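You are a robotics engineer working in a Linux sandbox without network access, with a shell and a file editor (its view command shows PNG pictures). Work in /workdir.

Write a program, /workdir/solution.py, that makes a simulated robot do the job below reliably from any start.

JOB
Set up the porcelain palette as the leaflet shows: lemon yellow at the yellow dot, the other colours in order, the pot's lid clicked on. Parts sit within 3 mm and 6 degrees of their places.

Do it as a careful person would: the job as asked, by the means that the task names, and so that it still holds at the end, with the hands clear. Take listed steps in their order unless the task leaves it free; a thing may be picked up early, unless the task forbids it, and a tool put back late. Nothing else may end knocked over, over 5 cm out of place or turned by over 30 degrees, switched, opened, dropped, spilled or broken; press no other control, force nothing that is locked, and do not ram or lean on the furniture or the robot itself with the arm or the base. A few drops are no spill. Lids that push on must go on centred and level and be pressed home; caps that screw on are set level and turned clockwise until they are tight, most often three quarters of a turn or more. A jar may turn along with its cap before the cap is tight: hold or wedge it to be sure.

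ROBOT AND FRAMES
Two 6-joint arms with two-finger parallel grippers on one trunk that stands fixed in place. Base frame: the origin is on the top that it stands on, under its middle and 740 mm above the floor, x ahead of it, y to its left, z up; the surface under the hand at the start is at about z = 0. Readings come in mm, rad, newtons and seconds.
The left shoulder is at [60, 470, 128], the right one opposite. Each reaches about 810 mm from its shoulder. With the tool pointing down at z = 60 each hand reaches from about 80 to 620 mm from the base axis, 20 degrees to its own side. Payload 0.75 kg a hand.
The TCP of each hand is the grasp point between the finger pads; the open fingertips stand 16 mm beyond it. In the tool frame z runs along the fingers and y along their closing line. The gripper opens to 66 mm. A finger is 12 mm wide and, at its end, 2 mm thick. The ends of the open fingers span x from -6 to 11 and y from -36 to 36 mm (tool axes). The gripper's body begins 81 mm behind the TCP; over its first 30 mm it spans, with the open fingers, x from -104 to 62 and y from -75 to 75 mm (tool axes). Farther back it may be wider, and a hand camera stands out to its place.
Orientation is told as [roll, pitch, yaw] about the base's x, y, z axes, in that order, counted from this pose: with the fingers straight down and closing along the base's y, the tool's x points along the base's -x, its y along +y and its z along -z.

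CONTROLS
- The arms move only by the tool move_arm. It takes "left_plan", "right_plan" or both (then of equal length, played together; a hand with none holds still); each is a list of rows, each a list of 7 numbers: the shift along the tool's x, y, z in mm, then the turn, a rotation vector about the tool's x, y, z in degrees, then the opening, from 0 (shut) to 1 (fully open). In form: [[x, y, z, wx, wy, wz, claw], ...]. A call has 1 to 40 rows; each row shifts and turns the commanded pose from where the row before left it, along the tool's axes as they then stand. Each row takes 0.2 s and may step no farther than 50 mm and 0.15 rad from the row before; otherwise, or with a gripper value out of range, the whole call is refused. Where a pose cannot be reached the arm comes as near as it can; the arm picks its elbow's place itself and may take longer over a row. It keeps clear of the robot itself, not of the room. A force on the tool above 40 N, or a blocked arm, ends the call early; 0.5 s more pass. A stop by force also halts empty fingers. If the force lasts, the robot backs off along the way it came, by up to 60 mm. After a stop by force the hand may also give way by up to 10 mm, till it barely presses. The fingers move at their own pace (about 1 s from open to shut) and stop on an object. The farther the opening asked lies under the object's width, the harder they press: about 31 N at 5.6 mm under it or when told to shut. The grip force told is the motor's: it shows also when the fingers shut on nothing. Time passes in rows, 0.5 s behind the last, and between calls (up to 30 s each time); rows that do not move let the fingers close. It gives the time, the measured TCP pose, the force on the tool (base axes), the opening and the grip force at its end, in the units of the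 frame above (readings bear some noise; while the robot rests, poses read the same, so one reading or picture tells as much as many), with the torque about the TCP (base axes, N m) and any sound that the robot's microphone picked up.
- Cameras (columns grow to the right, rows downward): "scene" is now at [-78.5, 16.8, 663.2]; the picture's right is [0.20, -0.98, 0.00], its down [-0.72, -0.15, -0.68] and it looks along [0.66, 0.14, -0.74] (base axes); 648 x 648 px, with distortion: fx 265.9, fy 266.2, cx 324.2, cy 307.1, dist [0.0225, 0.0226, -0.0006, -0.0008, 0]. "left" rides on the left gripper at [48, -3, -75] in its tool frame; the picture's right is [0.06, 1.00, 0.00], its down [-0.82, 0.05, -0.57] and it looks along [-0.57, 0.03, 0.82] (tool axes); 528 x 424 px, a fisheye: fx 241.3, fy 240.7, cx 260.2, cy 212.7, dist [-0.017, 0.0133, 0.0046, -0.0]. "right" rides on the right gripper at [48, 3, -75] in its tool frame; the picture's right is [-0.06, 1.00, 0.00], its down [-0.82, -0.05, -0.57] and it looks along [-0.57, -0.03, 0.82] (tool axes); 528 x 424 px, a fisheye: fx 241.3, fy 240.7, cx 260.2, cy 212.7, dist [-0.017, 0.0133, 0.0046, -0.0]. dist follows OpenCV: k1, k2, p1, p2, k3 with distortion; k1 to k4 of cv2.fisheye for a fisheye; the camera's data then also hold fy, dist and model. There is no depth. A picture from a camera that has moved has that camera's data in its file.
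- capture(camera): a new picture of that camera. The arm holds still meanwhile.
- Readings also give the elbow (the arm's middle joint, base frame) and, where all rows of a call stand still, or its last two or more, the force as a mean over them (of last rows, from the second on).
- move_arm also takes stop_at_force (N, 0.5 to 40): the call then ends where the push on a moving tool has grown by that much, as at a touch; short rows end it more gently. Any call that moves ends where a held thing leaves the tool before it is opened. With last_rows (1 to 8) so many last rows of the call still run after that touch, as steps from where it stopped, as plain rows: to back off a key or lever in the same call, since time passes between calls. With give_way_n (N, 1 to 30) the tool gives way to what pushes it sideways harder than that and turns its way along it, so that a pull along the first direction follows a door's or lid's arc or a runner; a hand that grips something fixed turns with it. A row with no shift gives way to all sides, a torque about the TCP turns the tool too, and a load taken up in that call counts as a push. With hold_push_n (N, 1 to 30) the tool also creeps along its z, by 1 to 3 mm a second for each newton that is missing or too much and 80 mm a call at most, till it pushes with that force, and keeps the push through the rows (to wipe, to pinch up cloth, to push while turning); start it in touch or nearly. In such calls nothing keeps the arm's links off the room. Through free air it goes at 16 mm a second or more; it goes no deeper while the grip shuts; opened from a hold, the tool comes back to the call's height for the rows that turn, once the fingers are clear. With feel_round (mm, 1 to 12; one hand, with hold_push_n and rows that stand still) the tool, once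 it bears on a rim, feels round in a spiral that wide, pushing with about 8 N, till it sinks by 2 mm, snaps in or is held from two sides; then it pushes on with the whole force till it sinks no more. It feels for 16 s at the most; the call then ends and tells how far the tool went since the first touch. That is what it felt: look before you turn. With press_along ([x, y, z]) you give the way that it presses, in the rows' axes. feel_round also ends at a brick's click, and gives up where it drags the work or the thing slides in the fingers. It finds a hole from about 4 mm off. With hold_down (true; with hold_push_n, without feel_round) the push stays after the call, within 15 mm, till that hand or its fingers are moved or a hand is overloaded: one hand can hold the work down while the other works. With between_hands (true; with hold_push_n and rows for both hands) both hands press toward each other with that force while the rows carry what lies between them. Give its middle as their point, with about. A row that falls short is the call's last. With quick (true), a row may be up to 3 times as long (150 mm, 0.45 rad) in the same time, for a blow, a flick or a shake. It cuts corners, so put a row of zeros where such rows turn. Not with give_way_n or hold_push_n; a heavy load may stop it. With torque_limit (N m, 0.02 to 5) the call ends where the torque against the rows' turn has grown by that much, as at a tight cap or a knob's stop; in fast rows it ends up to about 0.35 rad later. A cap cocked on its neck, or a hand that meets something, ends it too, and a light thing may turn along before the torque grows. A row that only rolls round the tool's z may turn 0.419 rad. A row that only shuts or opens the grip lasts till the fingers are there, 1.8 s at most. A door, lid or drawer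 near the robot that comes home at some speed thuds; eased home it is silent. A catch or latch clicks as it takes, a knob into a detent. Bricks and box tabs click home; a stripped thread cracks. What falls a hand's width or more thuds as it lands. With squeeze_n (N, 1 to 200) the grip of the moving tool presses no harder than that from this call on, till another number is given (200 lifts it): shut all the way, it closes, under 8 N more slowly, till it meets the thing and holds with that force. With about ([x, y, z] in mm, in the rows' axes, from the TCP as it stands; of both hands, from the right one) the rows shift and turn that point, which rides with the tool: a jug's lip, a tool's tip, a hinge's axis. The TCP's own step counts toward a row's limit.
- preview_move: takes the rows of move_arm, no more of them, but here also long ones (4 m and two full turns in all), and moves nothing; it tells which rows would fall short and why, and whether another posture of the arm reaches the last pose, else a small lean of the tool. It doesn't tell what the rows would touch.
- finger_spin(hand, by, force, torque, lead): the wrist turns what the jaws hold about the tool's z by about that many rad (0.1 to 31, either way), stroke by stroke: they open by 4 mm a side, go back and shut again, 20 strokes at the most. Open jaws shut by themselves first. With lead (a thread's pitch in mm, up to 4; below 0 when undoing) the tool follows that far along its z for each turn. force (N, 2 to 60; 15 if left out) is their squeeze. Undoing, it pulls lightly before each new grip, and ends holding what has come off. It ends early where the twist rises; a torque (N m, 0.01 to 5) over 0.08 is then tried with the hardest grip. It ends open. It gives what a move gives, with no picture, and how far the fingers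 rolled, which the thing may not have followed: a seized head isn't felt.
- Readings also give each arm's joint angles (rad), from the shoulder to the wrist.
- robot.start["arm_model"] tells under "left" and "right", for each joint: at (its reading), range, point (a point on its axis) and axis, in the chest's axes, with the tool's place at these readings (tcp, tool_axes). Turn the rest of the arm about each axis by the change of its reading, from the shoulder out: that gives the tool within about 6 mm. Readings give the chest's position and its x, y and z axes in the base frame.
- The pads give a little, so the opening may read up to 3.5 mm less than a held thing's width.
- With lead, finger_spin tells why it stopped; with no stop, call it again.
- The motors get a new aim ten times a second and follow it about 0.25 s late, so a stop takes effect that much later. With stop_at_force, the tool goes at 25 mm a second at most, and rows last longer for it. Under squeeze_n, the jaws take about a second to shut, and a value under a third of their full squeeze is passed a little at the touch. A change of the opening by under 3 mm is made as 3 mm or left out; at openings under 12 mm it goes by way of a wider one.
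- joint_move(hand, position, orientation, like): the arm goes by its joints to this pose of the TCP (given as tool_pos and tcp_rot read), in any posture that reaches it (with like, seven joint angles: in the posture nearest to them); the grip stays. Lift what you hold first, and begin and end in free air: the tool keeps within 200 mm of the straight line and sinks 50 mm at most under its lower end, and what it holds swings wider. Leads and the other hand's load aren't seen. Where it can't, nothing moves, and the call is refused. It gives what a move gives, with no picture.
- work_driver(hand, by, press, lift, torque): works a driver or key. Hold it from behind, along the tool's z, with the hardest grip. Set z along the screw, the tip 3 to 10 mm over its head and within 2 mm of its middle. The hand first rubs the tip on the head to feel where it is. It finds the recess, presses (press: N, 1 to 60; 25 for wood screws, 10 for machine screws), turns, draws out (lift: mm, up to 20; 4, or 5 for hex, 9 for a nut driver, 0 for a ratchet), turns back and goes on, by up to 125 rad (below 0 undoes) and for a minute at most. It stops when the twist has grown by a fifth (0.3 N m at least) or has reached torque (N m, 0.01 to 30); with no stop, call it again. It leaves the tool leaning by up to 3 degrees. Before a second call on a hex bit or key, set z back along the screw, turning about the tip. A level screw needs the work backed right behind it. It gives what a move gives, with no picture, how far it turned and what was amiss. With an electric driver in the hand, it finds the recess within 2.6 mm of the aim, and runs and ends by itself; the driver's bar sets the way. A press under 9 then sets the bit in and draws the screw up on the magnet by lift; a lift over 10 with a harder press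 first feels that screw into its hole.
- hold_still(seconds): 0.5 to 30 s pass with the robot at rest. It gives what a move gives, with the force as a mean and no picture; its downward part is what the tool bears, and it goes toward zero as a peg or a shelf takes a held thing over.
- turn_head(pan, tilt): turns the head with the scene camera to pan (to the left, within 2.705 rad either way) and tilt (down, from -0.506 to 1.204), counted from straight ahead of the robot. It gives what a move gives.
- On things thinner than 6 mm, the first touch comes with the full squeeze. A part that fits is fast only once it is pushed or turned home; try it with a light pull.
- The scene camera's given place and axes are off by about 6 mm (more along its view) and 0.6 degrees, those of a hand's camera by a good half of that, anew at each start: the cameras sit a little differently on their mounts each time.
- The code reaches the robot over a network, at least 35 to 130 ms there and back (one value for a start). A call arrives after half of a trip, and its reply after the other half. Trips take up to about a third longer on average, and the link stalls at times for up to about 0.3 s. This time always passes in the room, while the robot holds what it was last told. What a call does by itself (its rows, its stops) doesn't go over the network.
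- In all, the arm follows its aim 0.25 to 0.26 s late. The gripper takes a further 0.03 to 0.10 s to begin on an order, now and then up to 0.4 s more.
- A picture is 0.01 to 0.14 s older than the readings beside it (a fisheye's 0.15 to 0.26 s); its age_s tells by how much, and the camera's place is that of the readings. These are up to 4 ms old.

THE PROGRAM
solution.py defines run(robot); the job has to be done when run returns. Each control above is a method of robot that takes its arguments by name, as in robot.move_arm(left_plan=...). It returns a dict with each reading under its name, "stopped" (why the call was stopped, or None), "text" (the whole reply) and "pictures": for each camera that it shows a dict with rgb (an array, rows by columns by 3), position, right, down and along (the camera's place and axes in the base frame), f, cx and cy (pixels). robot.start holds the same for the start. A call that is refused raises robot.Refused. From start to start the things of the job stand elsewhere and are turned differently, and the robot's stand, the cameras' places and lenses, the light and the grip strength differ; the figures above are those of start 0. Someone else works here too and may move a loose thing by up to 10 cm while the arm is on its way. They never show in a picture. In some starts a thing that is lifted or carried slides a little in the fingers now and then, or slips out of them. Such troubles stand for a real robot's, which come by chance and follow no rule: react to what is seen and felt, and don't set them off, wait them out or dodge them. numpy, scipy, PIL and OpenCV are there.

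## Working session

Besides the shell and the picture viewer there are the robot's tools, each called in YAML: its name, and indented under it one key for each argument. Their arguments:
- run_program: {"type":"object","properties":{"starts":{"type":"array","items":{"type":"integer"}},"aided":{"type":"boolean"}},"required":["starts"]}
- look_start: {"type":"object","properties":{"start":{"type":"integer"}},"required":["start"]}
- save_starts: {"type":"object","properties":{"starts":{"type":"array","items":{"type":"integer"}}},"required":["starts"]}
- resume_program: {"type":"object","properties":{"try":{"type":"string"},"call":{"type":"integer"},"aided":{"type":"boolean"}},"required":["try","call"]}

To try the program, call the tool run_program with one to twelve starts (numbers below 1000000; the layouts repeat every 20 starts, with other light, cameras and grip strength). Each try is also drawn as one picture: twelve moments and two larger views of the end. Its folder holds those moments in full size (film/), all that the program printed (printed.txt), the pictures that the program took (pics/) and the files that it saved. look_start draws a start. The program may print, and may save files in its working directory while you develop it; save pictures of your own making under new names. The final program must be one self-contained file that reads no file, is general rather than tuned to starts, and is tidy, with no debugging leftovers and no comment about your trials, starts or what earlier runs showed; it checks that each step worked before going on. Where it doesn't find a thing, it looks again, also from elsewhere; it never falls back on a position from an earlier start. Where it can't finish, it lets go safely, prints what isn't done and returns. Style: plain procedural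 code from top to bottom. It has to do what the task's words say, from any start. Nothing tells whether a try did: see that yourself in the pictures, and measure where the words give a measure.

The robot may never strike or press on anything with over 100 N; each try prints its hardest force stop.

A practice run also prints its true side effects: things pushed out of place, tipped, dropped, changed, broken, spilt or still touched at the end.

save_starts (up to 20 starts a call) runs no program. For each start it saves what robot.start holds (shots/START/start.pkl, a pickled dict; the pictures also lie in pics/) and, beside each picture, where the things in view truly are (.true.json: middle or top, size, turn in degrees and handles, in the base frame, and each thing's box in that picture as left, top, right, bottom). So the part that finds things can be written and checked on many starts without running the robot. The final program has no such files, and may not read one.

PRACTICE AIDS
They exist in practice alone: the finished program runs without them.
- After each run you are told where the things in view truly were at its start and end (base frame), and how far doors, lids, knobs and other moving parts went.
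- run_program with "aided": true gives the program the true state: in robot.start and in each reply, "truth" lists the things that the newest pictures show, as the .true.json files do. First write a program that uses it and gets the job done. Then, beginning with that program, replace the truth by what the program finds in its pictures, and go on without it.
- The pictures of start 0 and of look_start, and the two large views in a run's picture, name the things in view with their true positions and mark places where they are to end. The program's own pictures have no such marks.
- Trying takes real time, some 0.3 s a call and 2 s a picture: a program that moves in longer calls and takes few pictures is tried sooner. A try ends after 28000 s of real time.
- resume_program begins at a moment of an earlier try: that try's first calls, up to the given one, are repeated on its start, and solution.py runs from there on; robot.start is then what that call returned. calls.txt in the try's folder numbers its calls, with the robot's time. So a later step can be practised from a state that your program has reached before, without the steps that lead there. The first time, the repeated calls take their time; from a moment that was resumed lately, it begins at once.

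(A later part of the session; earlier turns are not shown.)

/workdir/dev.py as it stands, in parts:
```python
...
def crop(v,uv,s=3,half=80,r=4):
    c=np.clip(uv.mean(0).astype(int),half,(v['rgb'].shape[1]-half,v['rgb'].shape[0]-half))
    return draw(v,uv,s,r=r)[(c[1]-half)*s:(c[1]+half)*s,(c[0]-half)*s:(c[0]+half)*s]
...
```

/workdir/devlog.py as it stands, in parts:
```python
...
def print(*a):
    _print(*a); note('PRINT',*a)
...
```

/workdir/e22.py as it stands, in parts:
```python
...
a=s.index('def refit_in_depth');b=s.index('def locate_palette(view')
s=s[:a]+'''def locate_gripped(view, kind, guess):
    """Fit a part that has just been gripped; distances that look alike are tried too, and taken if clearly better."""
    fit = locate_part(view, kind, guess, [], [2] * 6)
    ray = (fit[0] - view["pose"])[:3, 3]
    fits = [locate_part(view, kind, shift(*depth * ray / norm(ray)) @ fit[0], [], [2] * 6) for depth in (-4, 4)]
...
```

View /workdir/runs/039_start54/film.png

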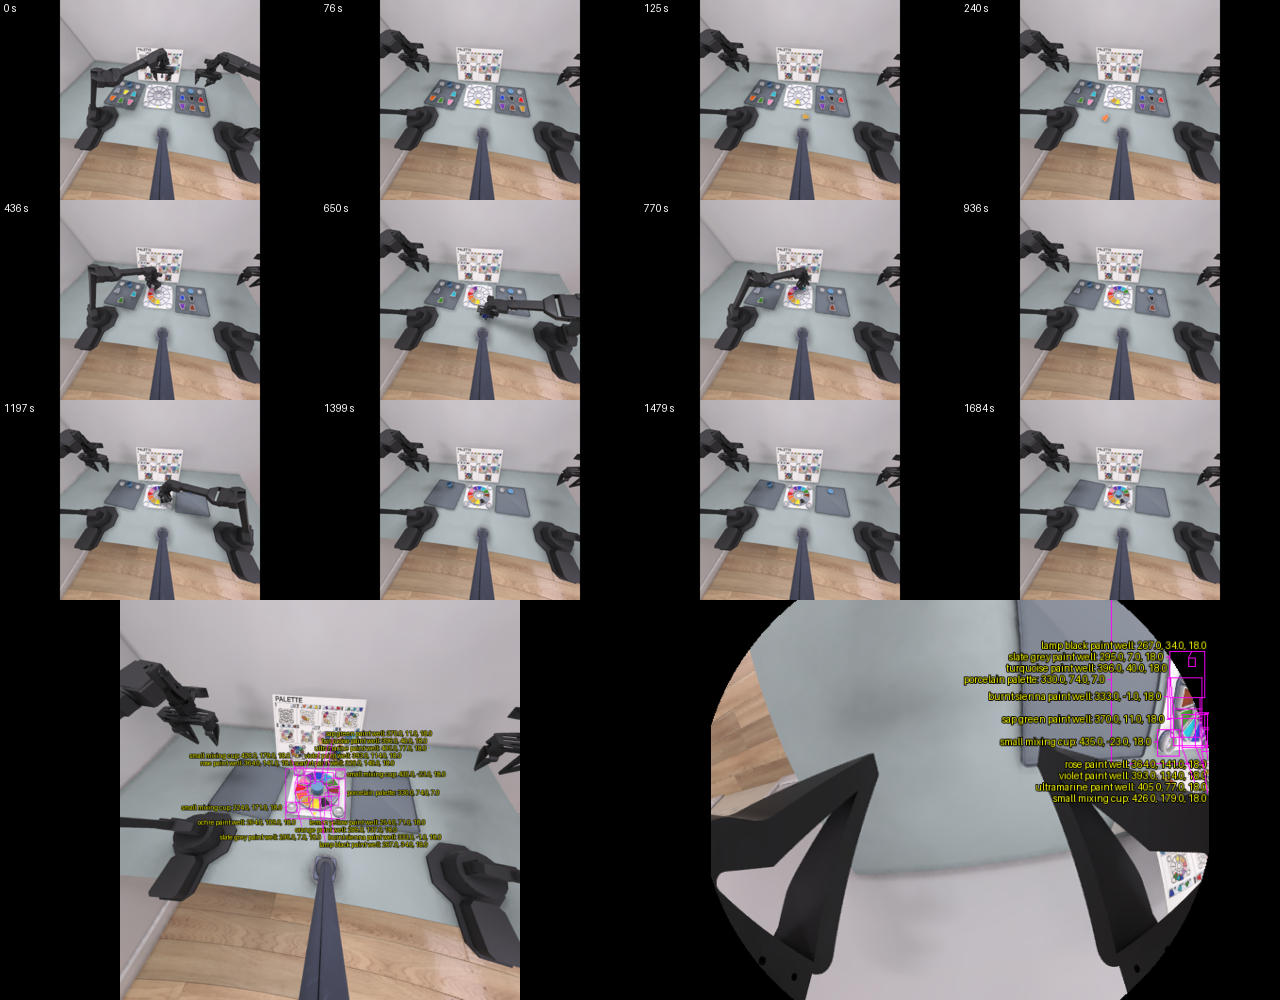

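```bash
cd /workdir && md5sum solution.py final.py && wc -l solution.py && ls runs | tail -10 && ls runs/039_start55 runs/039_start55/film
```

```text
58c0b8a84dd0e22c55c75503364bcf50  solution.py
58c0b8a84dd0e22c55c75503364bcf50  final.py
1398 solution.py
038_start10
038_start17
038_start23
038_start50
039_start54
039_start55
039_start56
039_start57
039_start58
039_start59
runs/039_start55:
calls.txt
film
film.png
pics
printed.txt
solution.py

runs/039_start55/film:
00_0s.png
01_79s.png
02_163s.png
03_297s.png
04_521s.png
05_685s.png
06_926s.png
07_1169s.png
08_1396s.png
09_1528s.png
10_1697s.png
11_1896s.png
```

run_program:
  starts: [60,61,62,63,64,65]

```text
start 60: the program ran to its end; ended at 1937 s after 928 calls; force stops 0; side effects: none; picture: runs/040_start60/film.png
truly, at the start (base frame, mm): porcelain palette middle [329.0, 70.0, 7.0], turned -90.0 degrees; lemon yellow paint well middle [308.0, 392.0, 14.0], turned -95.0 degrees; ochre paint well middle [242.0, -307.0, 14.0], turned -90.0 degrees; orange paint well middle [220.0, 473.0, 14.0], turned -85.0 degrees; scarlet paint well middle [330.0, -307.0, 14.0], turned 85.0 degrees; rose paint well middle [221.0, 309.0, 14.0], turned -90.0 degrees; violet paint well middle [242.0, -143.0, 14.0], turned -85.0 degrees; ultramarine paint well middle [330.0, -143.0, 14.0], turned 85.0 degrees; turquoise paint well middle [309.0, 310.0, 14.0], turned 90.0 degrees; sap green paint well middle [220.0, 391.0, 14.0], turned 95.0 degrees; burnt sienna paint well middle [242.0, -225.0, 14.0], turned 85.0 degrees; slate grey paint well middle [308.0, 474.0, 14.0], turned 90.0 degrees; lamp black paint well middle [330.0, -225.0, 14.0], turned -85.0 degrees; small mixing cup middle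 [396.0, 474.0, 14.0], turned -90.0 degrees; small mixing cup middle [397.0, 310.0, 14.0], turned -90.0 degrees; small mixing cup middle [418.0, -143.0, 14.0], turned -90.0 degrees
truly, at the end (base frame, mm): porcelain palette middle [328.0, 70.0, 7.0], turned -90.0 degrees; lemon yellow paint well middle [253.0, 70.0, 18.0], turned 90.0 degrees; ochre paint well middle [263.0, 108.0, 18.0], turned 60.0 degrees; orange paint well middle [290.0, 134.0, 18.0], turned 30.0 degrees; scarlet paint well middle [328.0, 145.0, 18.0], turned 0.0 degrees; rose paint well middle [366.0, 135.0, 18.0], turned -30.0 degrees; violet paint well middle [393.0, 107.0, 18.0], turned -60.0 degrees; ultramarine paint well middle [403.0, 70.0, 18.0], turned -90.0 degrees; turquoise paint well middle [394.0, 32.0, 18.0], turned -120.0 degrees; sap green paint well middle [365.0, 4.0, 18.0], turned -150.0 degrees; burnt sienna paint well middle [327.0, -6.0, 18.0], turned -180.0 degrees; slate grey paint well middle [290.0, 4.0, 18.0], turned 150.0 degrees; lamp black paint well middle [263.0, 31.0, 18.0], turned 120.0 degrees; small mixing cup middle [429.0, 171.0, 18.0], turned 65.0 degrees; small mixing cup middle [227.0, 171.0, 18.0], turned 2.0 degrees; small mixing cup middle [429.0, -32.0, 18.0], turned -47.0 degrees
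ochre: not clearly seen
scarlet: has slid too far in the fingers
ultramarine: stopped in row 13 (right hand): the held thing left the tool; the commanded pose is now the measured one
cup 4: has slid too far in the fingers
The palette is set up.

start 61: the program ran to its end; ended at 1681 s after 825 calls; force stops 0; side effects: none; picture: runs/040_start61/film.png
truly, at the start (base frame, mm): porcelain palette middle [323.0, -117.0, 7.0], turned -95.0 degrees; lemon yellow paint well middle [304.0, 207.0, 14.0], turned -88.0 degrees; ochre paint well middle [253.0, -516.0, 14.0], turned -85.0 degrees; orange paint well middle [206.0, 277.0, 14.0], turned -78.0 degrees; scarlet paint well middle [341.0, -508.0, 14.0], turned 90.0 degrees; rose paint well middle [227.0, 115.0, 14.0], turned -83.0 degrees; violet paint well middle [239.0, -352.0, 14.0], turned -80.0 degrees; ultramarine paint well middle [327.0, -345.0, 14.0], turned 90.0 degrees; turquoise paint well middle [314.0, 126.0, 14.0], turned 97.0 degrees; sap green paint well middle [216.0, 196.0, 14.0], turned 102.0 degrees; burnt sienna paint well middle [246.0, -434.0, 14.0], turned 90.0 degrees; slate grey paint well middle [293.0, 289.0, 14.0], turned 97.0 degrees; lamp black paint well middle [334.0, -426.0, 14.0], turned -80.0 degrees; small mixing cup middle [380.0, 300.0, 14.0], turned -83.0 degrees; small mixing cup middle [401.0, 137.0, 14.0], turned -83.0 degrees; small mixing cup middle [414.0, -337.0, 14.0], turned -85.0 degrees
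truly, at the end (base frame, mm): porcelain palette middle [323.0, -117.0, 7.0], turned -95.0 degrees; lemon yellow paint well middle [248.0, -111.0, 18.0], turned 85.0 degrees; ochre paint well middle [261.0, -75.0, 18.0], turned 56.0 degrees; orange paint well middle [291.0, -49.0, 18.0], turned 25.0 degrees; scarlet paint well middle [329.0, -43.0, 18.0], turned -5.0 degrees; rose paint well middle [366.0, -56.0, 18.0], turned -35.0 degrees; violet paint well middle [391.0, -85.0, 18.0], turned -65.0 degrees; ultramarine paint well middle [398.0, -123.0, 18.0], turned -95.0 degrees; turquoise paint well middle [385.0, -161.0, 18.0], turned -124.0 degrees; sap green paint well middle [355.0, -186.0, 18.0], turned -155.0 degrees; burnt sienna paint well middle [317.0, -192.0, 18.0], turned 175.0 degrees; slate grey paint well middle [280.0, -178.0, 18.0], turned 145.0 degrees; lamp black paint well middle [255.0, -150.0, 18.0], turned 115.0 degrees; small mixing cup middle [230.0, -8.0, 18.0], turned 35.0 degrees; small mixing cup middle [432.0, -24.0, 18.0], turned -19.0 degrees; small mixing cup middle [214.0, -210.0, 18.0], turned -52.0 degrees
The palette is set up.

start 62: the program ran to its end; ended at 1714 s after 845 calls; force stops 0; side effects: none; picture: runs/040_start62/film.png
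truly, at the start (base frame, mm): porcelain palette middle [351.0, -7.0, 7.0], turned -93.0 degrees; lemon yellow paint well middle [305.0, 315.0, 14.0], turned -105.0 degrees; ochre paint well middle [242.0, -407.0, 14.0], turned -90.0 degrees; orange paint well middle [233.0, 411.0, 14.0], turned -95.0 degrees; scarlet paint well middle [330.0, -407.0, 14.0], turned 85.0 degrees; rose paint well middle [205.0, 249.0, 14.0], turned -100.0 degrees; violet paint well middle [242.0, -243.0, 14.0], turned -85.0 degrees; ultramarine paint well middle [330.0, -243.0, 14.0], turned 85.0 degrees; turquoise paint well middle [291.0, 234.0, 14.0], turned 80.0 degrees; sap green paint well middle [219.0, 330.0, 14.0], turned 85.0 degrees; burnt sienna paint well middle [242.0, -325.0, 14.0], turned 85.0 degrees; slate grey paint well middle [319.0, 396.0, 14.0], turned 80.0 degrees; lamp black paint well middle [330.0, -325.0, 14.0], turned -85.0 degrees; small mixing cup middle [406.0, 380.0, 14.0], turned -100.0 degrees; small mixing cup middle [378.0, 219.0, 14.0], turned -100.0 degrees; small mixing cup middle [418.0, -243.0, 14.0], turned -90.0 degrees
truly, at the end (base frame, mm): porcelain palette middle [350.0, -7.0, 7.0], turned -93.0 degrees; lemon yellow paint well middle [275.0, -4.0, 18.0], turned 87.0 degrees; ochre paint well middle [287.0, 34.0, 18.0], turned 57.0 degrees; orange paint well middle [316.0, 59.0, 18.0], turned 27.0 degrees; scarlet paint well middle [353.0, 68.0, 18.0], turned -3.0 degrees; rose paint well middle [391.0, 56.0, 18.0], turned -33.0 degrees; violet paint well middle [416.0, 28.0, 18.0], turned -63.0 degrees; ultramarine paint well middle [425.0, -10.0, 18.0], turned -93.0 degrees; turquoise paint well middle [413.0, -48.0, 18.0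], turned -123.0 degrees; sap green paint well middle [384.0, -74.0, 18.0], turned -153.0 degrees; burnt sienna paint well middle [345.0, -82.0, 18.0], turned 177.0 degrees; slate grey paint well middle [310.0, -70.0, 18.0], turned 147.0 degrees; lamp black paint well middle [283.0, -42.0, 18.0], turned 117.0 degrees; small mixing cup middle [456.0, 88.0, 18.0], turned -16.0 degrees; small mixing cup middle [254.0, 99.0, 18.0], turned -102.0 degrees; small mixing cup middle [243.0, -103.0, 18.0], turned -90.0 degrees
violet: stopped in row 5 (right hand): the held thing left the tool; the commanded pose is now the measured one
The palette is set up.

start 63: the program ran to its end; ended at 1797 s after 890 calls; force stops 0; side effects: none; picture: runs/040_start63/film.png
truly, at the start (base frame, mm): porcelain palette middle [342.0, 82.0, 7.0], turned -85.0 degrees; lemon yellow paint well middle [318.0, 391.0, 14.0], turned -97.0 degrees; ochre paint well middle [242.0, -307.0, 14.0], turned -90.0 degrees; orange paint well middle [233.0, 475.0, 14.0], turned -87.0 degrees; scarlet paint well middle [330.0, -307.0, 14.0], turned 85.0 degrees; rose paint well middle [228.0, 311.0, 14.0], turned -92.0 degrees; violet paint well middle [242.0, -143.0, 14.0], turned -85.0 degrees; ultramarine paint well middle [330.0, -143.0, 14.0], turned 85.0 degrees; turquoise paint well middle [316.0, 309.0, 14.0], turned 88.0 degrees; sap green paint well middle [230.0, 393.0, 14.0], turned 93.0 degrees; burnt sienna paint well middle [242.0, -225.0, 14.0], turned 85.0 degrees; slate grey paint well middle [321.0, 473.0, 14.0], turned 88.0 degrees; lamp black paint well middle [330.0, -225.0, 14.0], turned -85.0 degrees; small mixing cup middle [409.0, 470.0,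 14.0], turned -92.0 degrees; small mixing cup middle [404.0, 306.0, 14.0], turned -92.0 degrees; small mixing cup middle [418.0, -143.0, 14.0], turned -90.0 degrees
truly, at the end (base frame, mm): porcelain palette middle [341.0, 82.0, 7.0], turned -85.0 degrees; lemon yellow paint well middle [266.0, 77.0, 18.0], turned 95.0 degrees; ochre paint well middle [274.0, 115.0, 18.0], turned 64.0 degrees; orange paint well middle [298.0, 144.0, 18.0], turned 35.0 degrees; scarlet paint well middle [334.0, 157.0, 18.0], turned 5.0 degrees; rose paint well middle [373.0, 151.0, 18.0], turned -25.0 degrees; violet paint well middle [402.0, 126.0, 18.0], turned -55.0 degrees; ultramarine paint well middle [416.0, 88.0, 18.0], turned -85.0 degrees; turquoise paint well middle [409.0, 51.0, 18.0], turned -115.0 degrees; sap green paint well middle [384.0, 21.0, 18.0], turned -145.0 degrees; burnt sienna paint well middle [347.0, 8.0, 18.0], turned -175.0 degrees; slate grey paint well middle [309.0, 15.0, 18.0], turned 155.0 degrees; lamp black paint well middle [279.0, 39.0, 18.0], turned 125.0 degrees; small mixing cup middle [433.0, 191.0, 18.0], turned 2.0 degrees; small mixing cup middle [231.0, 175.0, 18.0], turned -89.0 degrees; small mixing cup middle [450.0, -10.0, 18.0], turned -85.0 degrees
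cup 4: has slid too far in the fingers
cup 4: has slid too far in the fingers
The palette is set up.

start 64: the program ran to its end; ended at 1575 s after 817 calls; force stops 0; side effects: none; picture: runs/040_start64/film.png
truly, at the start (base frame, mm): porcelain palette middle [331.0, -127.0, 7.0], turned -90.0 degrees; lemon yellow paint well middle [314.0, 187.0, 14.0], turned -91.0 degrees; ochre paint well middle [254.0, -515.0, 14.0], turned -88.0 degrees; orange paint well middle [220.0, 263.0, 14.0], turned -81.0 degrees; scarlet paint well middle [342.0, -511.0, 14.0], turned 87.0 degrees; rose paint well middle [232.0, 99.0, 14.0], turned -86.0 degrees; violet paint well middle [248.0, -351.0, 14.0], turned -83.0 degrees; ultramarine paint well middle [336.0, -348.0, 14.0], turned 87.0 degrees; turquoise paint well middle [320.0, 106.0, 14.0], turned 94.0 degrees; sap green paint well middle [226.0, 181.0, 14.0], turned 99.0 degrees; burnt sienna paint well middle [251.0, -433.0, 14.0], turned 87.0 degrees; slate grey paint well middle [308.0, 269.0, 14.0], turned 94.0 degrees; lamp black paint well middle [339.0, -429.0, 14.0], turned -83.0 degrees; small mixing cup middle [396.0, 276.0, 14.0], turned -86.0 degrees; small mixing cup middle [408.0, 112.0, 14.0], turned -86.0 degrees; small mixing cup middle [424.0, -344.0, 14.0], turned -88.0 degrees
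truly, at the end (base frame, mm): porcelain palette middle [331.0, -127.0, 7.0], turned -90.0 degrees; lemon yellow paint well middle [256.0, -126.0, 18.0], turned 90.0 degrees; ochre paint well middle [266.0, -88.0, 18.0], turned 59.0 degrees; orange paint well middle [294.0, -63.0, 18.0], turned 30.0 degrees; scarlet paint well middle [331.0, -52.0, 18.0], turned 0.0 degrees; rose paint well middle [369.0, -63.0, 18.0], turned -30.0 degrees; violet paint well middle [396.0, -90.0, 18.0], turned -60.0 degrees; ultramarine paint well middle [406.0, -128.0, 18.0], turned -90.0 degrees; turquoise paint well middle [396.0, -165.0, 18.0], turned -120.0 degrees; sap green paint well middle [368.0, -192.0, 18.0], turned -151.0 degrees; burnt sienna paint well middle [330.0, -203.0, 18.0], turned 180.0 degrees; slate grey paint well middle [292.0, -192.0, 18.0], turned 150.0 degrees; lamp black paint well middle [266.0, -165.0, 18.0], turned 119.0 degrees; small mixing cup middle [231.0, -25.0, 18.0], turned 9.0 degrees; small mixing cup middle [433.0, -26.0, 18.0], turned -118.0 degrees; small mixing cup middle [229.0, -228.0, 18.0], turned -91.0 degrees
ochre: stopped in row 5 (right hand): the held thing left the tool; the commanded pose is now the measured one
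The palette is set up.

start 65: the program ran to its end; ended at 1531 s after 750 calls; force stops 0; side effects: none; picture: runs/040_start65/film.png
truly, at the start (base frame, mm): porcelain palette middle [344.0, -28.0, 7.0], turned -93.0 degrees; lemon yellow paint well middle [306.0, 277.0, 14.0], turned -92.0 degrees; ochre paint well middle [246.0, -411.0, 14.0], turned -89.0 degrees; orange paint well middle [214.0, 354.0, 14.0], turned -82.0 degrees; scarlet paint well middle [334.0, -410.0, 14.0], turned 86.0 degrees; rose paint well middle [223.0, 190.0, 14.0], turned -87.0 degrees; violet paint well middle [244.0, -247.0, 14.0], turned -84.0 degrees; ultramarine paint well middle [332.0, -246.0, 14.0], turned 86.0 degrees; turquoise paint well middle [311.0, 195.0, 14.0], turned 93.0 degrees; sap green paint well middle [219.0, 272.0, 14.0], turned 98.0 degrees; burnt sienna paint well middle [245.0, -329.0, 14.0], turned 86.0 degrees; slate grey paint well middle [302.0, 359.0, 14.0], turned 93.0 degrees; lamp black paint well middle [333.0, -328.0, 14.0], turned -84.0 degrees; small mixing cup middle [389.0, 364.0, 14.0], turned -87.0 degrees; small mixing cup middle [399.0, 200.0, 14.0], turned -87.0 degrees; small mixing cup middle [420.0, -244.0, 14.0], turned -89.0 degrees
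truly, at the end (base frame, mm): porcelain palette middle [344.0, -28.0, 7.0], turned -93.0 degrees; lemon yellow paint well middle [270.0, -24.0, 18.0], turned 87.0 degrees; ochre paint well middle [281.0, 13.0, 18.0], turned 56.0 degrees; orange paint well middle [310.0, 39.0, 18.0], turned 27.0 degrees; scarlet paint well middle [348.0, 46.0, 18.0], turned -3.0 degrees; rose paint well middle [385.0, 35.0, 18.0], turned -33.0 degrees; violet paint well middle [411.0, 5.0, 18.0], turned -63.0 degrees; ultramarine paint well middle [418.0, -33.0, 18.0], turned -94.0 degrees; turquoise paint well middle [407.0, -70.0, 18.0], turned -123.0 degrees; sap green paint well middle [377.0, -96.0, 18.0], turned -153.0 degrees; burnt sienna paint well middle [339.0, -104.0, 18.0], turned 177.0 degrees; slate grey paint well middle [303.0, -91.0, 18.0], turned 146.0 degrees; lamp black paint well middle [277.0, -63.0, 18.0], turned 117.0 degrees; small mixing cup middle [249.0, 78.0, 18.0], turned 61.0 degrees; small mixing cup middle [451.0, 66.0, 18.0], turned 3.0 degrees; small mixing cup middle [237.0, -123.0, 18.0], turned -28.0 degrees
scarlet: not clearly seen
The palette is set up.
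```

```bash
cd /workdir && md5sum solution.py final.py && for d in runs/039_start5? runs/040_start6?; do ls $d/film | tail -1; done; python -c "
from PIL import Image
import glob
f=sorted(glob.glob('runs/040_start60/film/*'))[-1]
print(Image.open(f).size, Image.open('runs/040_start60/film.png').size)"
```

```text
58c0b8a84dd0e22c55c75503364bcf50  solution.py
58c0b8a84dd0e22c55c75503364bcf50  final.py
11_1684s.png
11_1896s.png
11_1739s.png
11_1584s.png
11_1644s.png
11_1466s.png
11_1937s.png
11_1681s.png
11_1714s.png
11_1797s.png
11_1575s.png
11_1531s.png
(640, 400) (1280, 1000)
```

View /workdir/runs/040_start60/film.png

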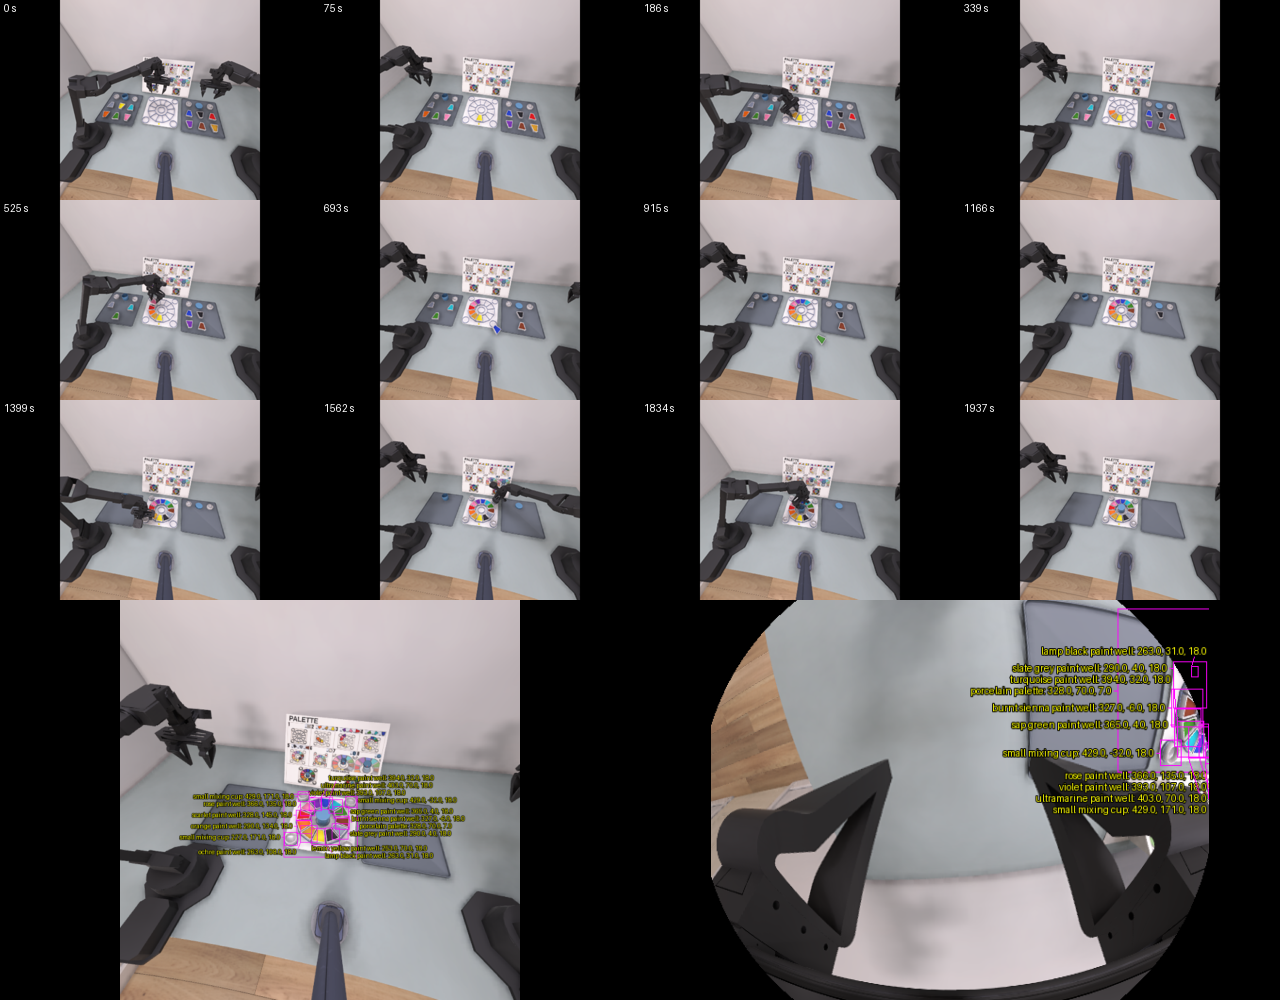

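```bash
cd /workdir && for d in runs/039_start5? runs/040_start6?; do echo $d $(ls $d/pics/*_scene.png | tail -1) $(ls $d/pics/*.png | tail -1) snaps: $(grep -ci "snap" $d/calls.txt) thud: $(grep -ci "thud" $d/calls.txt); done; tail -12 runs/040_start60/calls.txt | cut -c1-220; cat $(ls runs/040_start60/pics/*_scene.json | tail -1)
```

```text
runs/039_start54 runs/039_start54/pics/854_scene.png runs/039_start54/pics/900_left.png snaps: 0 thud: 0
runs/039_start55 runs/039_start55/pics/918_scene.png runs/039_start55/pics/958_left.png snaps: 0 thud: 0
runs/039_start56 runs/039_start56/pics/875_scene.png runs/039_start56/pics/913_left.png snaps: 0 thud: 0
runs/039_start57 runs/039_start57/pics/808_scene.png runs/039_start57/pics/844_right.png snaps: 0 thud: 0
runs/039_start58 runs/039_start58/pics/827_scene.png runs/039_start58/pics/863_left.png snaps: 0 thud: 0
runs/039_start59 runs/039_start59/pics/776_scene.png runs/039_start59/pics/809_left.png snaps: 0 thud: 0
runs/040_start60 runs/040_start60/pics/937_scene.png runs/040_start60/pics/975_left.png snaps: 0 thud: 0
runs/040_start61 runs/040_start61/pics/837_scene.png runs/040_start61/pics/870_right.png snaps: 0 thud: 0
runs/040_start62 runs/040_start62/pics/847_scene.png runs/040_start62/pics/891_right.png snaps: 0 thud: 0
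runs/040_start63 runs/040_start63/pics/898_scene.png runs/040_start63/pics/931_left.png snaps: 0 thud: 0
runs/040_start64 runs/040_start64/pics/825_scene.png runs/040_start64/pics/858_right.png snaps: 0 thud: 0
runs/040_start65 runs/040_start65/pics/753_scene.png runs/040_start65/pics/791_right.png snaps: 0 thud: 0
917 1908.5 s joint_move
918 1915.0 s move_arm
919 1915.0 s capture
920 1919.7 s move_arm
921 1922.7 s move_arm
922 1925.5 s move_arm
923 1928.3 s move_arm
924 1929.8 s move_arm
925 1931.8 s move_arm
926 1933.0 s move_arm
927 1936.0 s move_arm
928 1936.9 s joint_move
{"position": [-78.9, 13.9, 661.9], "right": [0.1685, -0.9857, 0.0], "down": [-0.7373, -0.126, -0.6637], "along": [0.6542, 0.1118, -0.748], "f": 313.1, "cx": 324.2, "cy": 307.1, "fy": 313.5, "dist": [0.0225, 0.0226, -0.0006, -0.0008, 0], "model": "radial", "age_s": 0.027}
```

```bash
cd /workdir && cat > endmont.py <<'E'
import glob, json, numpy as np, re
from PIL import Image, ImageDraw
P={54:None}
tiles=[]
for d in sorted(glob.glob('runs/039_start5?'))+sorted(glob.glob('runs/040_start6?')):
    f=sorted(glob.glob(d+'/film/*'))[-1]
    im=Image.open(f).convert('RGB'); a=np.asarray(im).astype(int)
    sat=a.max(2)-a.min(2)
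    m=(sat>110); m[:190]=False; m[290:]=False; m[:,:170]=False
    ys,xs=np.nonzero(m); cx,cy=int((xs.min()+xs.max())/2),int((ys.min()+ys.max())/2)
    t=im.crop((cx-52,cy-45,cx+52,cy+45)).resize((416,360),Image.LANCZOS)
    ImageDraw.Draw(t).text((4,4),d[-7:],fill=(255,0,0)); tiles.append(t)
M=Image.new('RGB',(416*4,360*3))
for i,t in enumerate(tiles): M.paste(t,(416*(i%4),360*(i//4)))
M.save('ends_039_040.png')
E
python endmont.py; grep -n "snap\|click" solution.py | head -20
```

```text
616:               sag=np.zeros(6), opening=FULL_OPENING, offsets=[], parked=False, part=None, snapped=False)
662:    arm["snapped"] = arm["snapped"] or "heard: snap" in reply["text"]
1323:    """Push the lid that lies on the pot down with two fingertips, harder and harder, till it clicks."""
1339:        if arm["snapped"]:
1343:    if not arm["snapped"]:
1345:        raise RuntimeError("does not click")
1365:def lid_clicked(job):
1366:    return any(arm["snapped"] for arm in job["arms"])
1380:    """Seat the parts in the leaflet's order and click the lid on; what is left over gets a second round."""
1392:            if lid["placed"] and not lid_clicked(job):
1397:    missing = [part["name"] for part in loose_parts(job)] + ([] if lid_clicked(job) else ["the lid's click"])Traceback (most recent call last):
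  File "/workdir/endmont.py", line 10, in <module>
    ys,xs=np.nonzero(m); cx,cy=int((xs.min()+xs.max())/2),int((ys.min()+ys.max())/2)
                                    ~~~~~~^^
    return umr_minimum(a, axis, None, out, keepdims, initial, where)
ValueError: zero-size array to reduction operation minimum which has no identity
```

View /workdir/ends_039_040.png

```text
The path /workdir/ends_039_040.png does not exist. Please provide a valid path.
```

```bash
cd /workdir && cat > endmont.py <<'E'
import glob, json, numpy as np, cv2
from PIL import Image, ImageDraw
tiles=[]
for d in sorted(glob.glob('runs/039_start5?'))+sorted(glob.glob('runs/040_start6?')):
    f=sorted(glob.glob(d+'/film/*'))[-1]
    im=Image.open(f).convert('RGB'); a=np.asarray(im).astype(int)
    sat=(a.max(2)-a.min(2)).astype(np.float32)
    sat[:170]=0; sat[300:]=0; sat[:,:200]=0; sat[:,440:]=0
    sat=np.maximum(sat-40,0)
    s=cv2.blur(sat,(51,41)); cy,cx=np.unravel_index(s.argmax(),s.shape)
    t=im.crop((cx-52,cy-45,cx+52,cy+45)).resize((416,360),Image.LANCZOS)
    ImageDraw.Draw(t).text((4,4),d[-7:],fill=(255,0,0)); tiles.append(t)
M=Image.new('RGB',(416*4,360*3))
for i,t in enumerate(tiles): M.paste(t,(416*(i%4),360*(i//4)))
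M.save('ends_039_040.png')
E
python endmont.py; sed -n 1315,1400p solution.py
```

```text
    part["pose"], part["known"] = plan["goal"], True
    _, pose, part["placed"] = find_seated(job, arm, part, palette)
    if not part["placed"]:
        part["pose"] = upright(job["palette"] @ pose)
        raise RuntimeError("does not sit in its place")


def press_lid(job, lid):
    """Push the lid that lies on the pot down with two fingertips, harder and harder, till it clicks."""
    free_hands(job)
    tips = [flat(0, 0, HEIGHT["lid"], yaw) @ DOWN @ twist([0, 0, 0, 0, lean, 0]) @ shift(-3, 0, -16.3)
            for lean in (0, -10) for yaw in range(-90, 91, 30)]
    seat = job["palette"] @ lid["seat"]
    arm, tip = min(((arm, tip) for arm in job["arms"] for tip in tips),
                   key=lambda pair: strain(job, pair[0], seat @ pair[1]) + tilt_of(pair[1] @ DOWN) / 5)
    palette = offset_near(arm, seat) @ job["palette"]
    hover = shift(z=35) @ palette @ lid["seat"] @ tip
    settle(arm, hover, 5.0, 2, way_to(arm, hover))
    palette, pose, _ = find_seated(job, arm, lid, palette, True)
    goal = palette @ shift(*pose[:3, 3]) @ tip
    arm["opening"] = 24.0
    settle(arm, shift(z=6) @ goal, 1.0, 4, route(arm, [shift(z=6) @ goal], 8), 0.8)
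    for force in (5, 11, 17, 22, 27, 31, 34):
        bear_down(arm, goal, force)
        if arm["snapped"]:
            break
    play(arm, route(arm, [shift(z=35) @ goal], 8))
    set_opening(arm, FULL_OPENING)
    if not arm["snapped"]:
        lid["placed"] = find_seated(job, arm, lid, palette)[2]
        raise RuntimeError("does not click")


# ---------------------------------------------------------------- the job

def move_part(job, part):
    """Take a part to its seat or, if it needs another grip, to the table."""
    free_hands(job)
    found = survey(job, part)
    if not part["known"] and part["name"] not in found:
        search_by_hand(job, part, list(found.values()))
    part["known"] = False
    plan = pick_up(job, part)
    if plan["final"]:
        part["balked"].append(stance(plan))
        put_in(job, part, plan)
    else:
        set_down(job, plan["arm"], offset_near(plan["arm"], plan["goal"]) @ plan["goal"])


def lid_clicked(job):
    return any(arm["snapped"] for arm in job["arms"])


def attempt(robot, name, step, *arguments):
    """Run a step and tell whether it went through."""
    try:
        step(*arguments)
        return True
    except (RuntimeError, ValueError, cv2.error, robot.Refused) as trouble:
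        print(f"{name}: {trouble}")
        return False


def run(robot):
    """Seat the parts in the leaflet's order and click the lid on; what is left over gets a second round."""
    job = dict(robot=robot, arms=[make_arm(robot, name) for name in ("right", "left")],
               parts=list_parts(), palette=None, trays=[], leaflet=0.0)
    pot, lid = job["parts"][-2:]
    for arm in job["arms"]:
        attempt(robot, "hand camera", calibrate_mount, arm)
    for patience in (14, 22):
        for part in loose_parts(job):
            while not part["placed"] and part["tries"] < patience and (part is not lid or pot["placed"]):
                part["tries"] += 1
                attempt(robot, part["name"], move_part, job, part)
        for _ in range(2):
            if lid["placed"] and not lid_clicked(job):
                attempt(robot, "lid", press_lid, job, lid)
    for _ in range(3):
        if attempt(robot, "hands", free_hands, job):
            break
    missing = [part["name"] for part in loose_parts(job)] + ([] if lid_clicked(job) else ["the lid's click"])
    print("Not done: " + ", ".join(missing) if missing else "The palette is set up.")
```

View /workdir/ends_039_040.png

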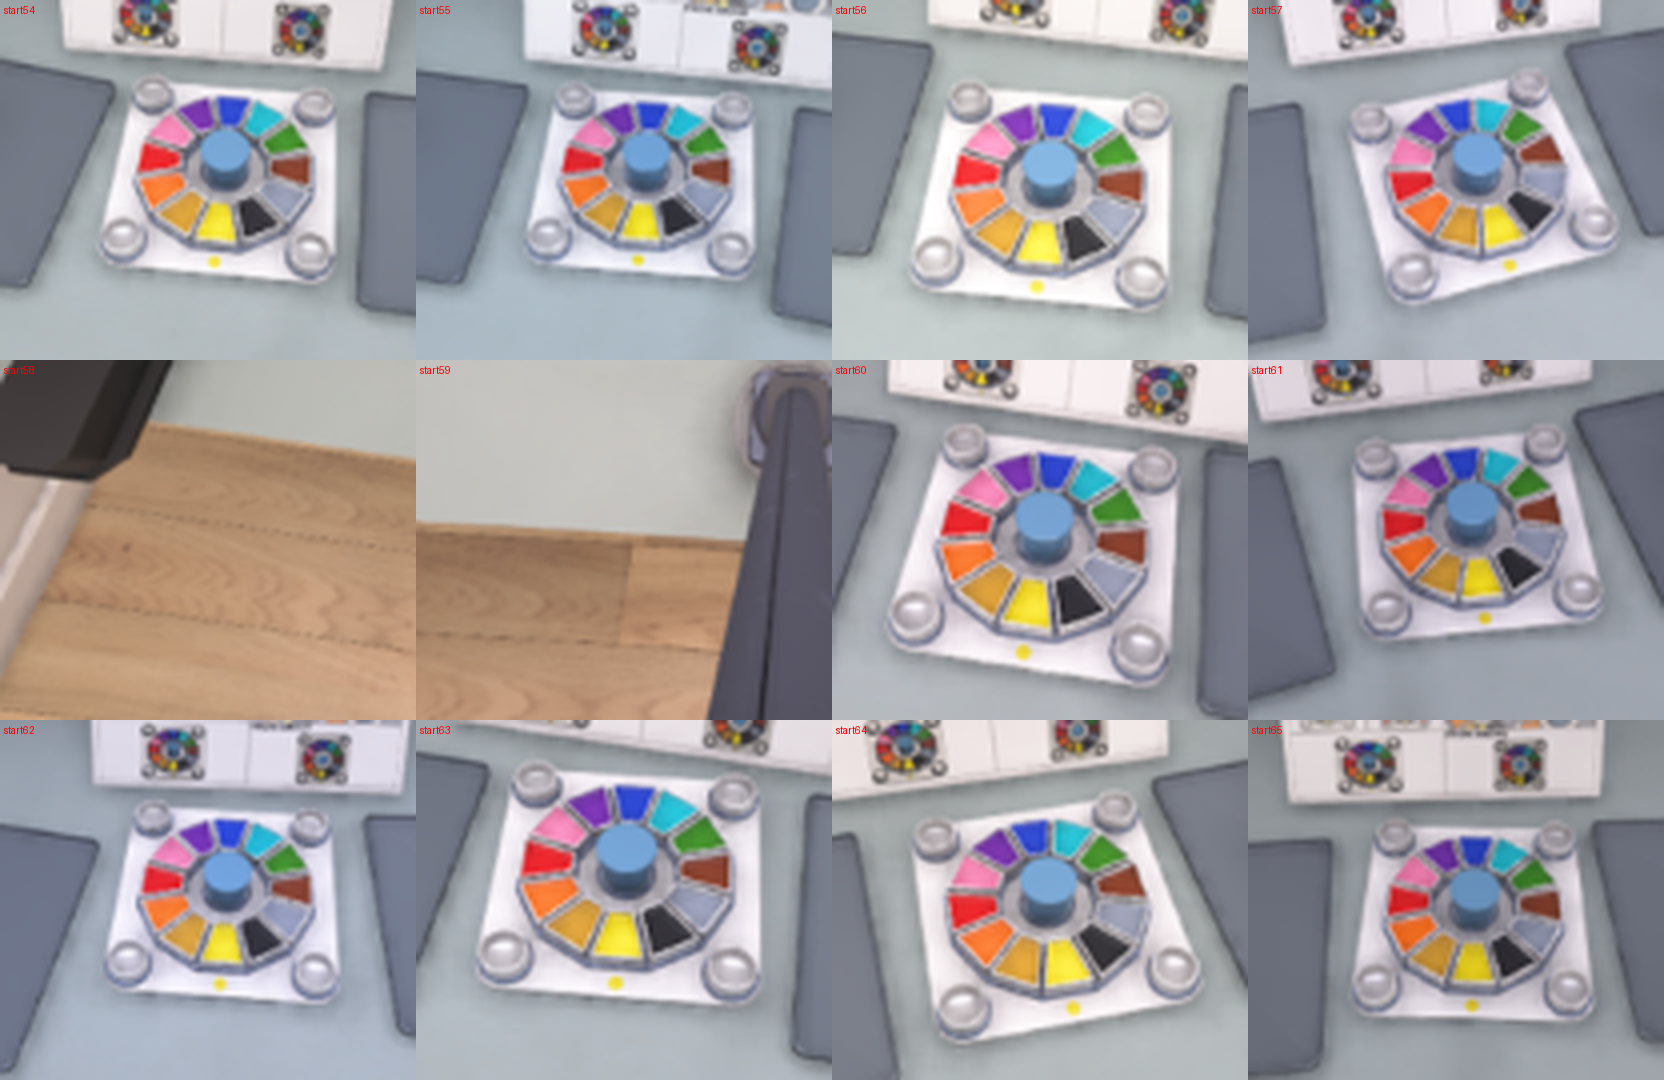

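```bash
cd /workdir && sed -i 's/sat\[300:\]=0/sat[262:]=0/; s/for d in sorted.*:$/for d in ["runs\/039_start58","runs\/039_start59"]:/; s/(416\*4,360\*3)/(416*2,360)/; s/ends_039_040/ends_58_59/' endmont.py && python endmont.py
cat > meas.py <<'E'
import numpy as np
R={60:((328,70,-90),[(253,70,90),(263,108,60),(290,134,30),(328,145,0),(366,135,-30),(393,107,-60),(403,70,-90),(394,32,-120),(365,4,-150),(327,-6,-180),(290,4,150),(263,31,120)],[(429,171),(227,171),(429,-32)]),
61:((323,-117,-95),[(248,-111,85),(261,-75,56),(291,-49,25),(329,-43,-5),(366,-56,-35),(391,-85,-65),(398,-123,-95),(385,-161,-124),(355,-186,-155),(317,-192,175),(280,-178,145),(255,-150,115)],[(230,-8),(432,-24),(214,-210)]),
62:((350,-7,-93),[(275,-4,87),(287,34,57),(316,59,27),(353,68,-3),(391,56,-33),(416,28,-63),(425,-10,-93),(413,-48,-123),(384,-74,-153),(345,-82,177),(310,-70,147),(283,-42,117)],[(456,88),(254,99),(243,-103)]),
63:((341,82,-85),[(266,77,95),(274,115,64),(298,144,35),(334,157,5),(373,151,-25),(402,126,-55),(416,88,-85),(409,51,-115),(384,21,-145),(347,8,-175),(309,15,155),(279,39,125)],[(433,191),(231,175),(450,-10)]),
64:((331,-127,-90),[(256,-126,90),(266,-88,59),(294,-63,30),(331,-52,0),(369,-63,-30),(396,-90,-60),(406,-128,-90),(396,-165,-120),(368,-192,-151),(330,-203,180),(292,-192,150),(266,-165,119)],[(231,-25),(433,-26),(229,-228)]),
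65:((344,-28,-93),[(270,-24,87),(281,13,56),(310,39,27),(348,46,-3),(385,35,-33),(411,5,-63),(418,-33,-94),(407,-70,-123),(377,-96,-153),(339,-104,177),(303,-91,146),(277,-63,117)],[(249,78),(451,66),(237,-123)])}
for s,((x,y,t),W,C) in R.items():
    e=[];a=[]
    for i,(wx,wy,wt) in enumerate(W):
        ang=np.radians(t-90-30*i)
        e.append(np.hypot(wx-x-75*np.cos(ang),wy-y-75*np.sin(ang))); a.append(abs((wt-(t+180-30*i)+180)%360-180))
    c=[min(np.hypot(cx-x-143*np.cos(np.radians(t+45+90*k)),cy-y-143*np.sin(np.radians(t+45+90*k))) for k in range(4)) for cx,cy in C]
    print(s,'wells %.1f mm %d deg; cups %.1f mm'%(max(e),max(a),max(c)))
E
python meas.py; for d in runs/039_start5? runs/040_start6?; do echo "== $d $(md5sum < $d/solution.py | cut -c1-8)"; cat $d/printed.txt; done; grep -nE "open\(|pickle|imwrite|truth|np\.save|import " solution.py
```

```text
60 wells 1.5 mm 0 deg; cups 0.9 mm
61 wells 1.3 mm 1 deg; cups 1.2 mm
62 wells 1.3 mm 0 deg; cups 0.8 mm
63 wells 1.6 mm 1 deg; cups 1.2 mm
64 wells 1.5 mm 1 deg; cups 1.4 mm
65 wells 1.6 mm 1 deg; cups 1.8 mm
== runs/039_start54 58c0b8a8
violet: does not sit in its place
The palette is set up.
== runs/039_start55 58c0b8a8
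rose: has slid too far in the fingers
The palette is set up.
== runs/039_start56 58c0b8a8
scarlet: not clearly seen
The palette is set up.
== runs/039_start57 58c0b8a8
cup 1: has slid too far in the fingers
The palette is set up.
== runs/039_start58 58c0b8a8
orange: not clearly seen
The palette is set up.
== runs/039_start59 58c0b8a8
orange: stopped in row 5 (left hand): the held thing left the tool; the commanded pose is now the measured one
The palette is set up.
== runs/040_start60 58c0b8a8
ochre: not clearly seen
scarlet: has slid too far in the fingers
ultramarine: stopped in row 13 (right hand): the held thing left the tool; the commanded pose is now the measured one
cup 4: has slid too far in the fingers
The palette is set up.
== runs/040_start61 58c0b8a8
The palette is set up.
== runs/040_start62 58c0b8a8
violet: stopped in row 5 (right hand): the held thing left the tool; the commanded pose is now the measured one
The palette is set up.
== runs/040_start63 58c0b8a8
cup 4: has slid too far in the fingers
cup 4: has slid too far in the fingers
The palette is set up.
== runs/040_start64 58c0b8a8
ochre: stopped in row 5 (right hand): the held thing left the tool; the commanded pose is now the measured one
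The palette is set up.
== runs/040_start65 58c0b8a8
scarlet: not clearly seen
The palette is set up.
7:import cv2
8:import numpy as np
9:from scipy.optimize import linear_sum_assignment
10:from scipy.spatial.transform import Rotation
```

View /workdir/ends_58_59.png

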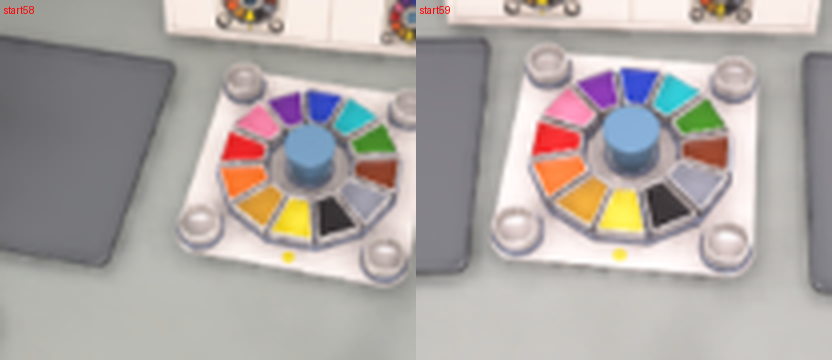

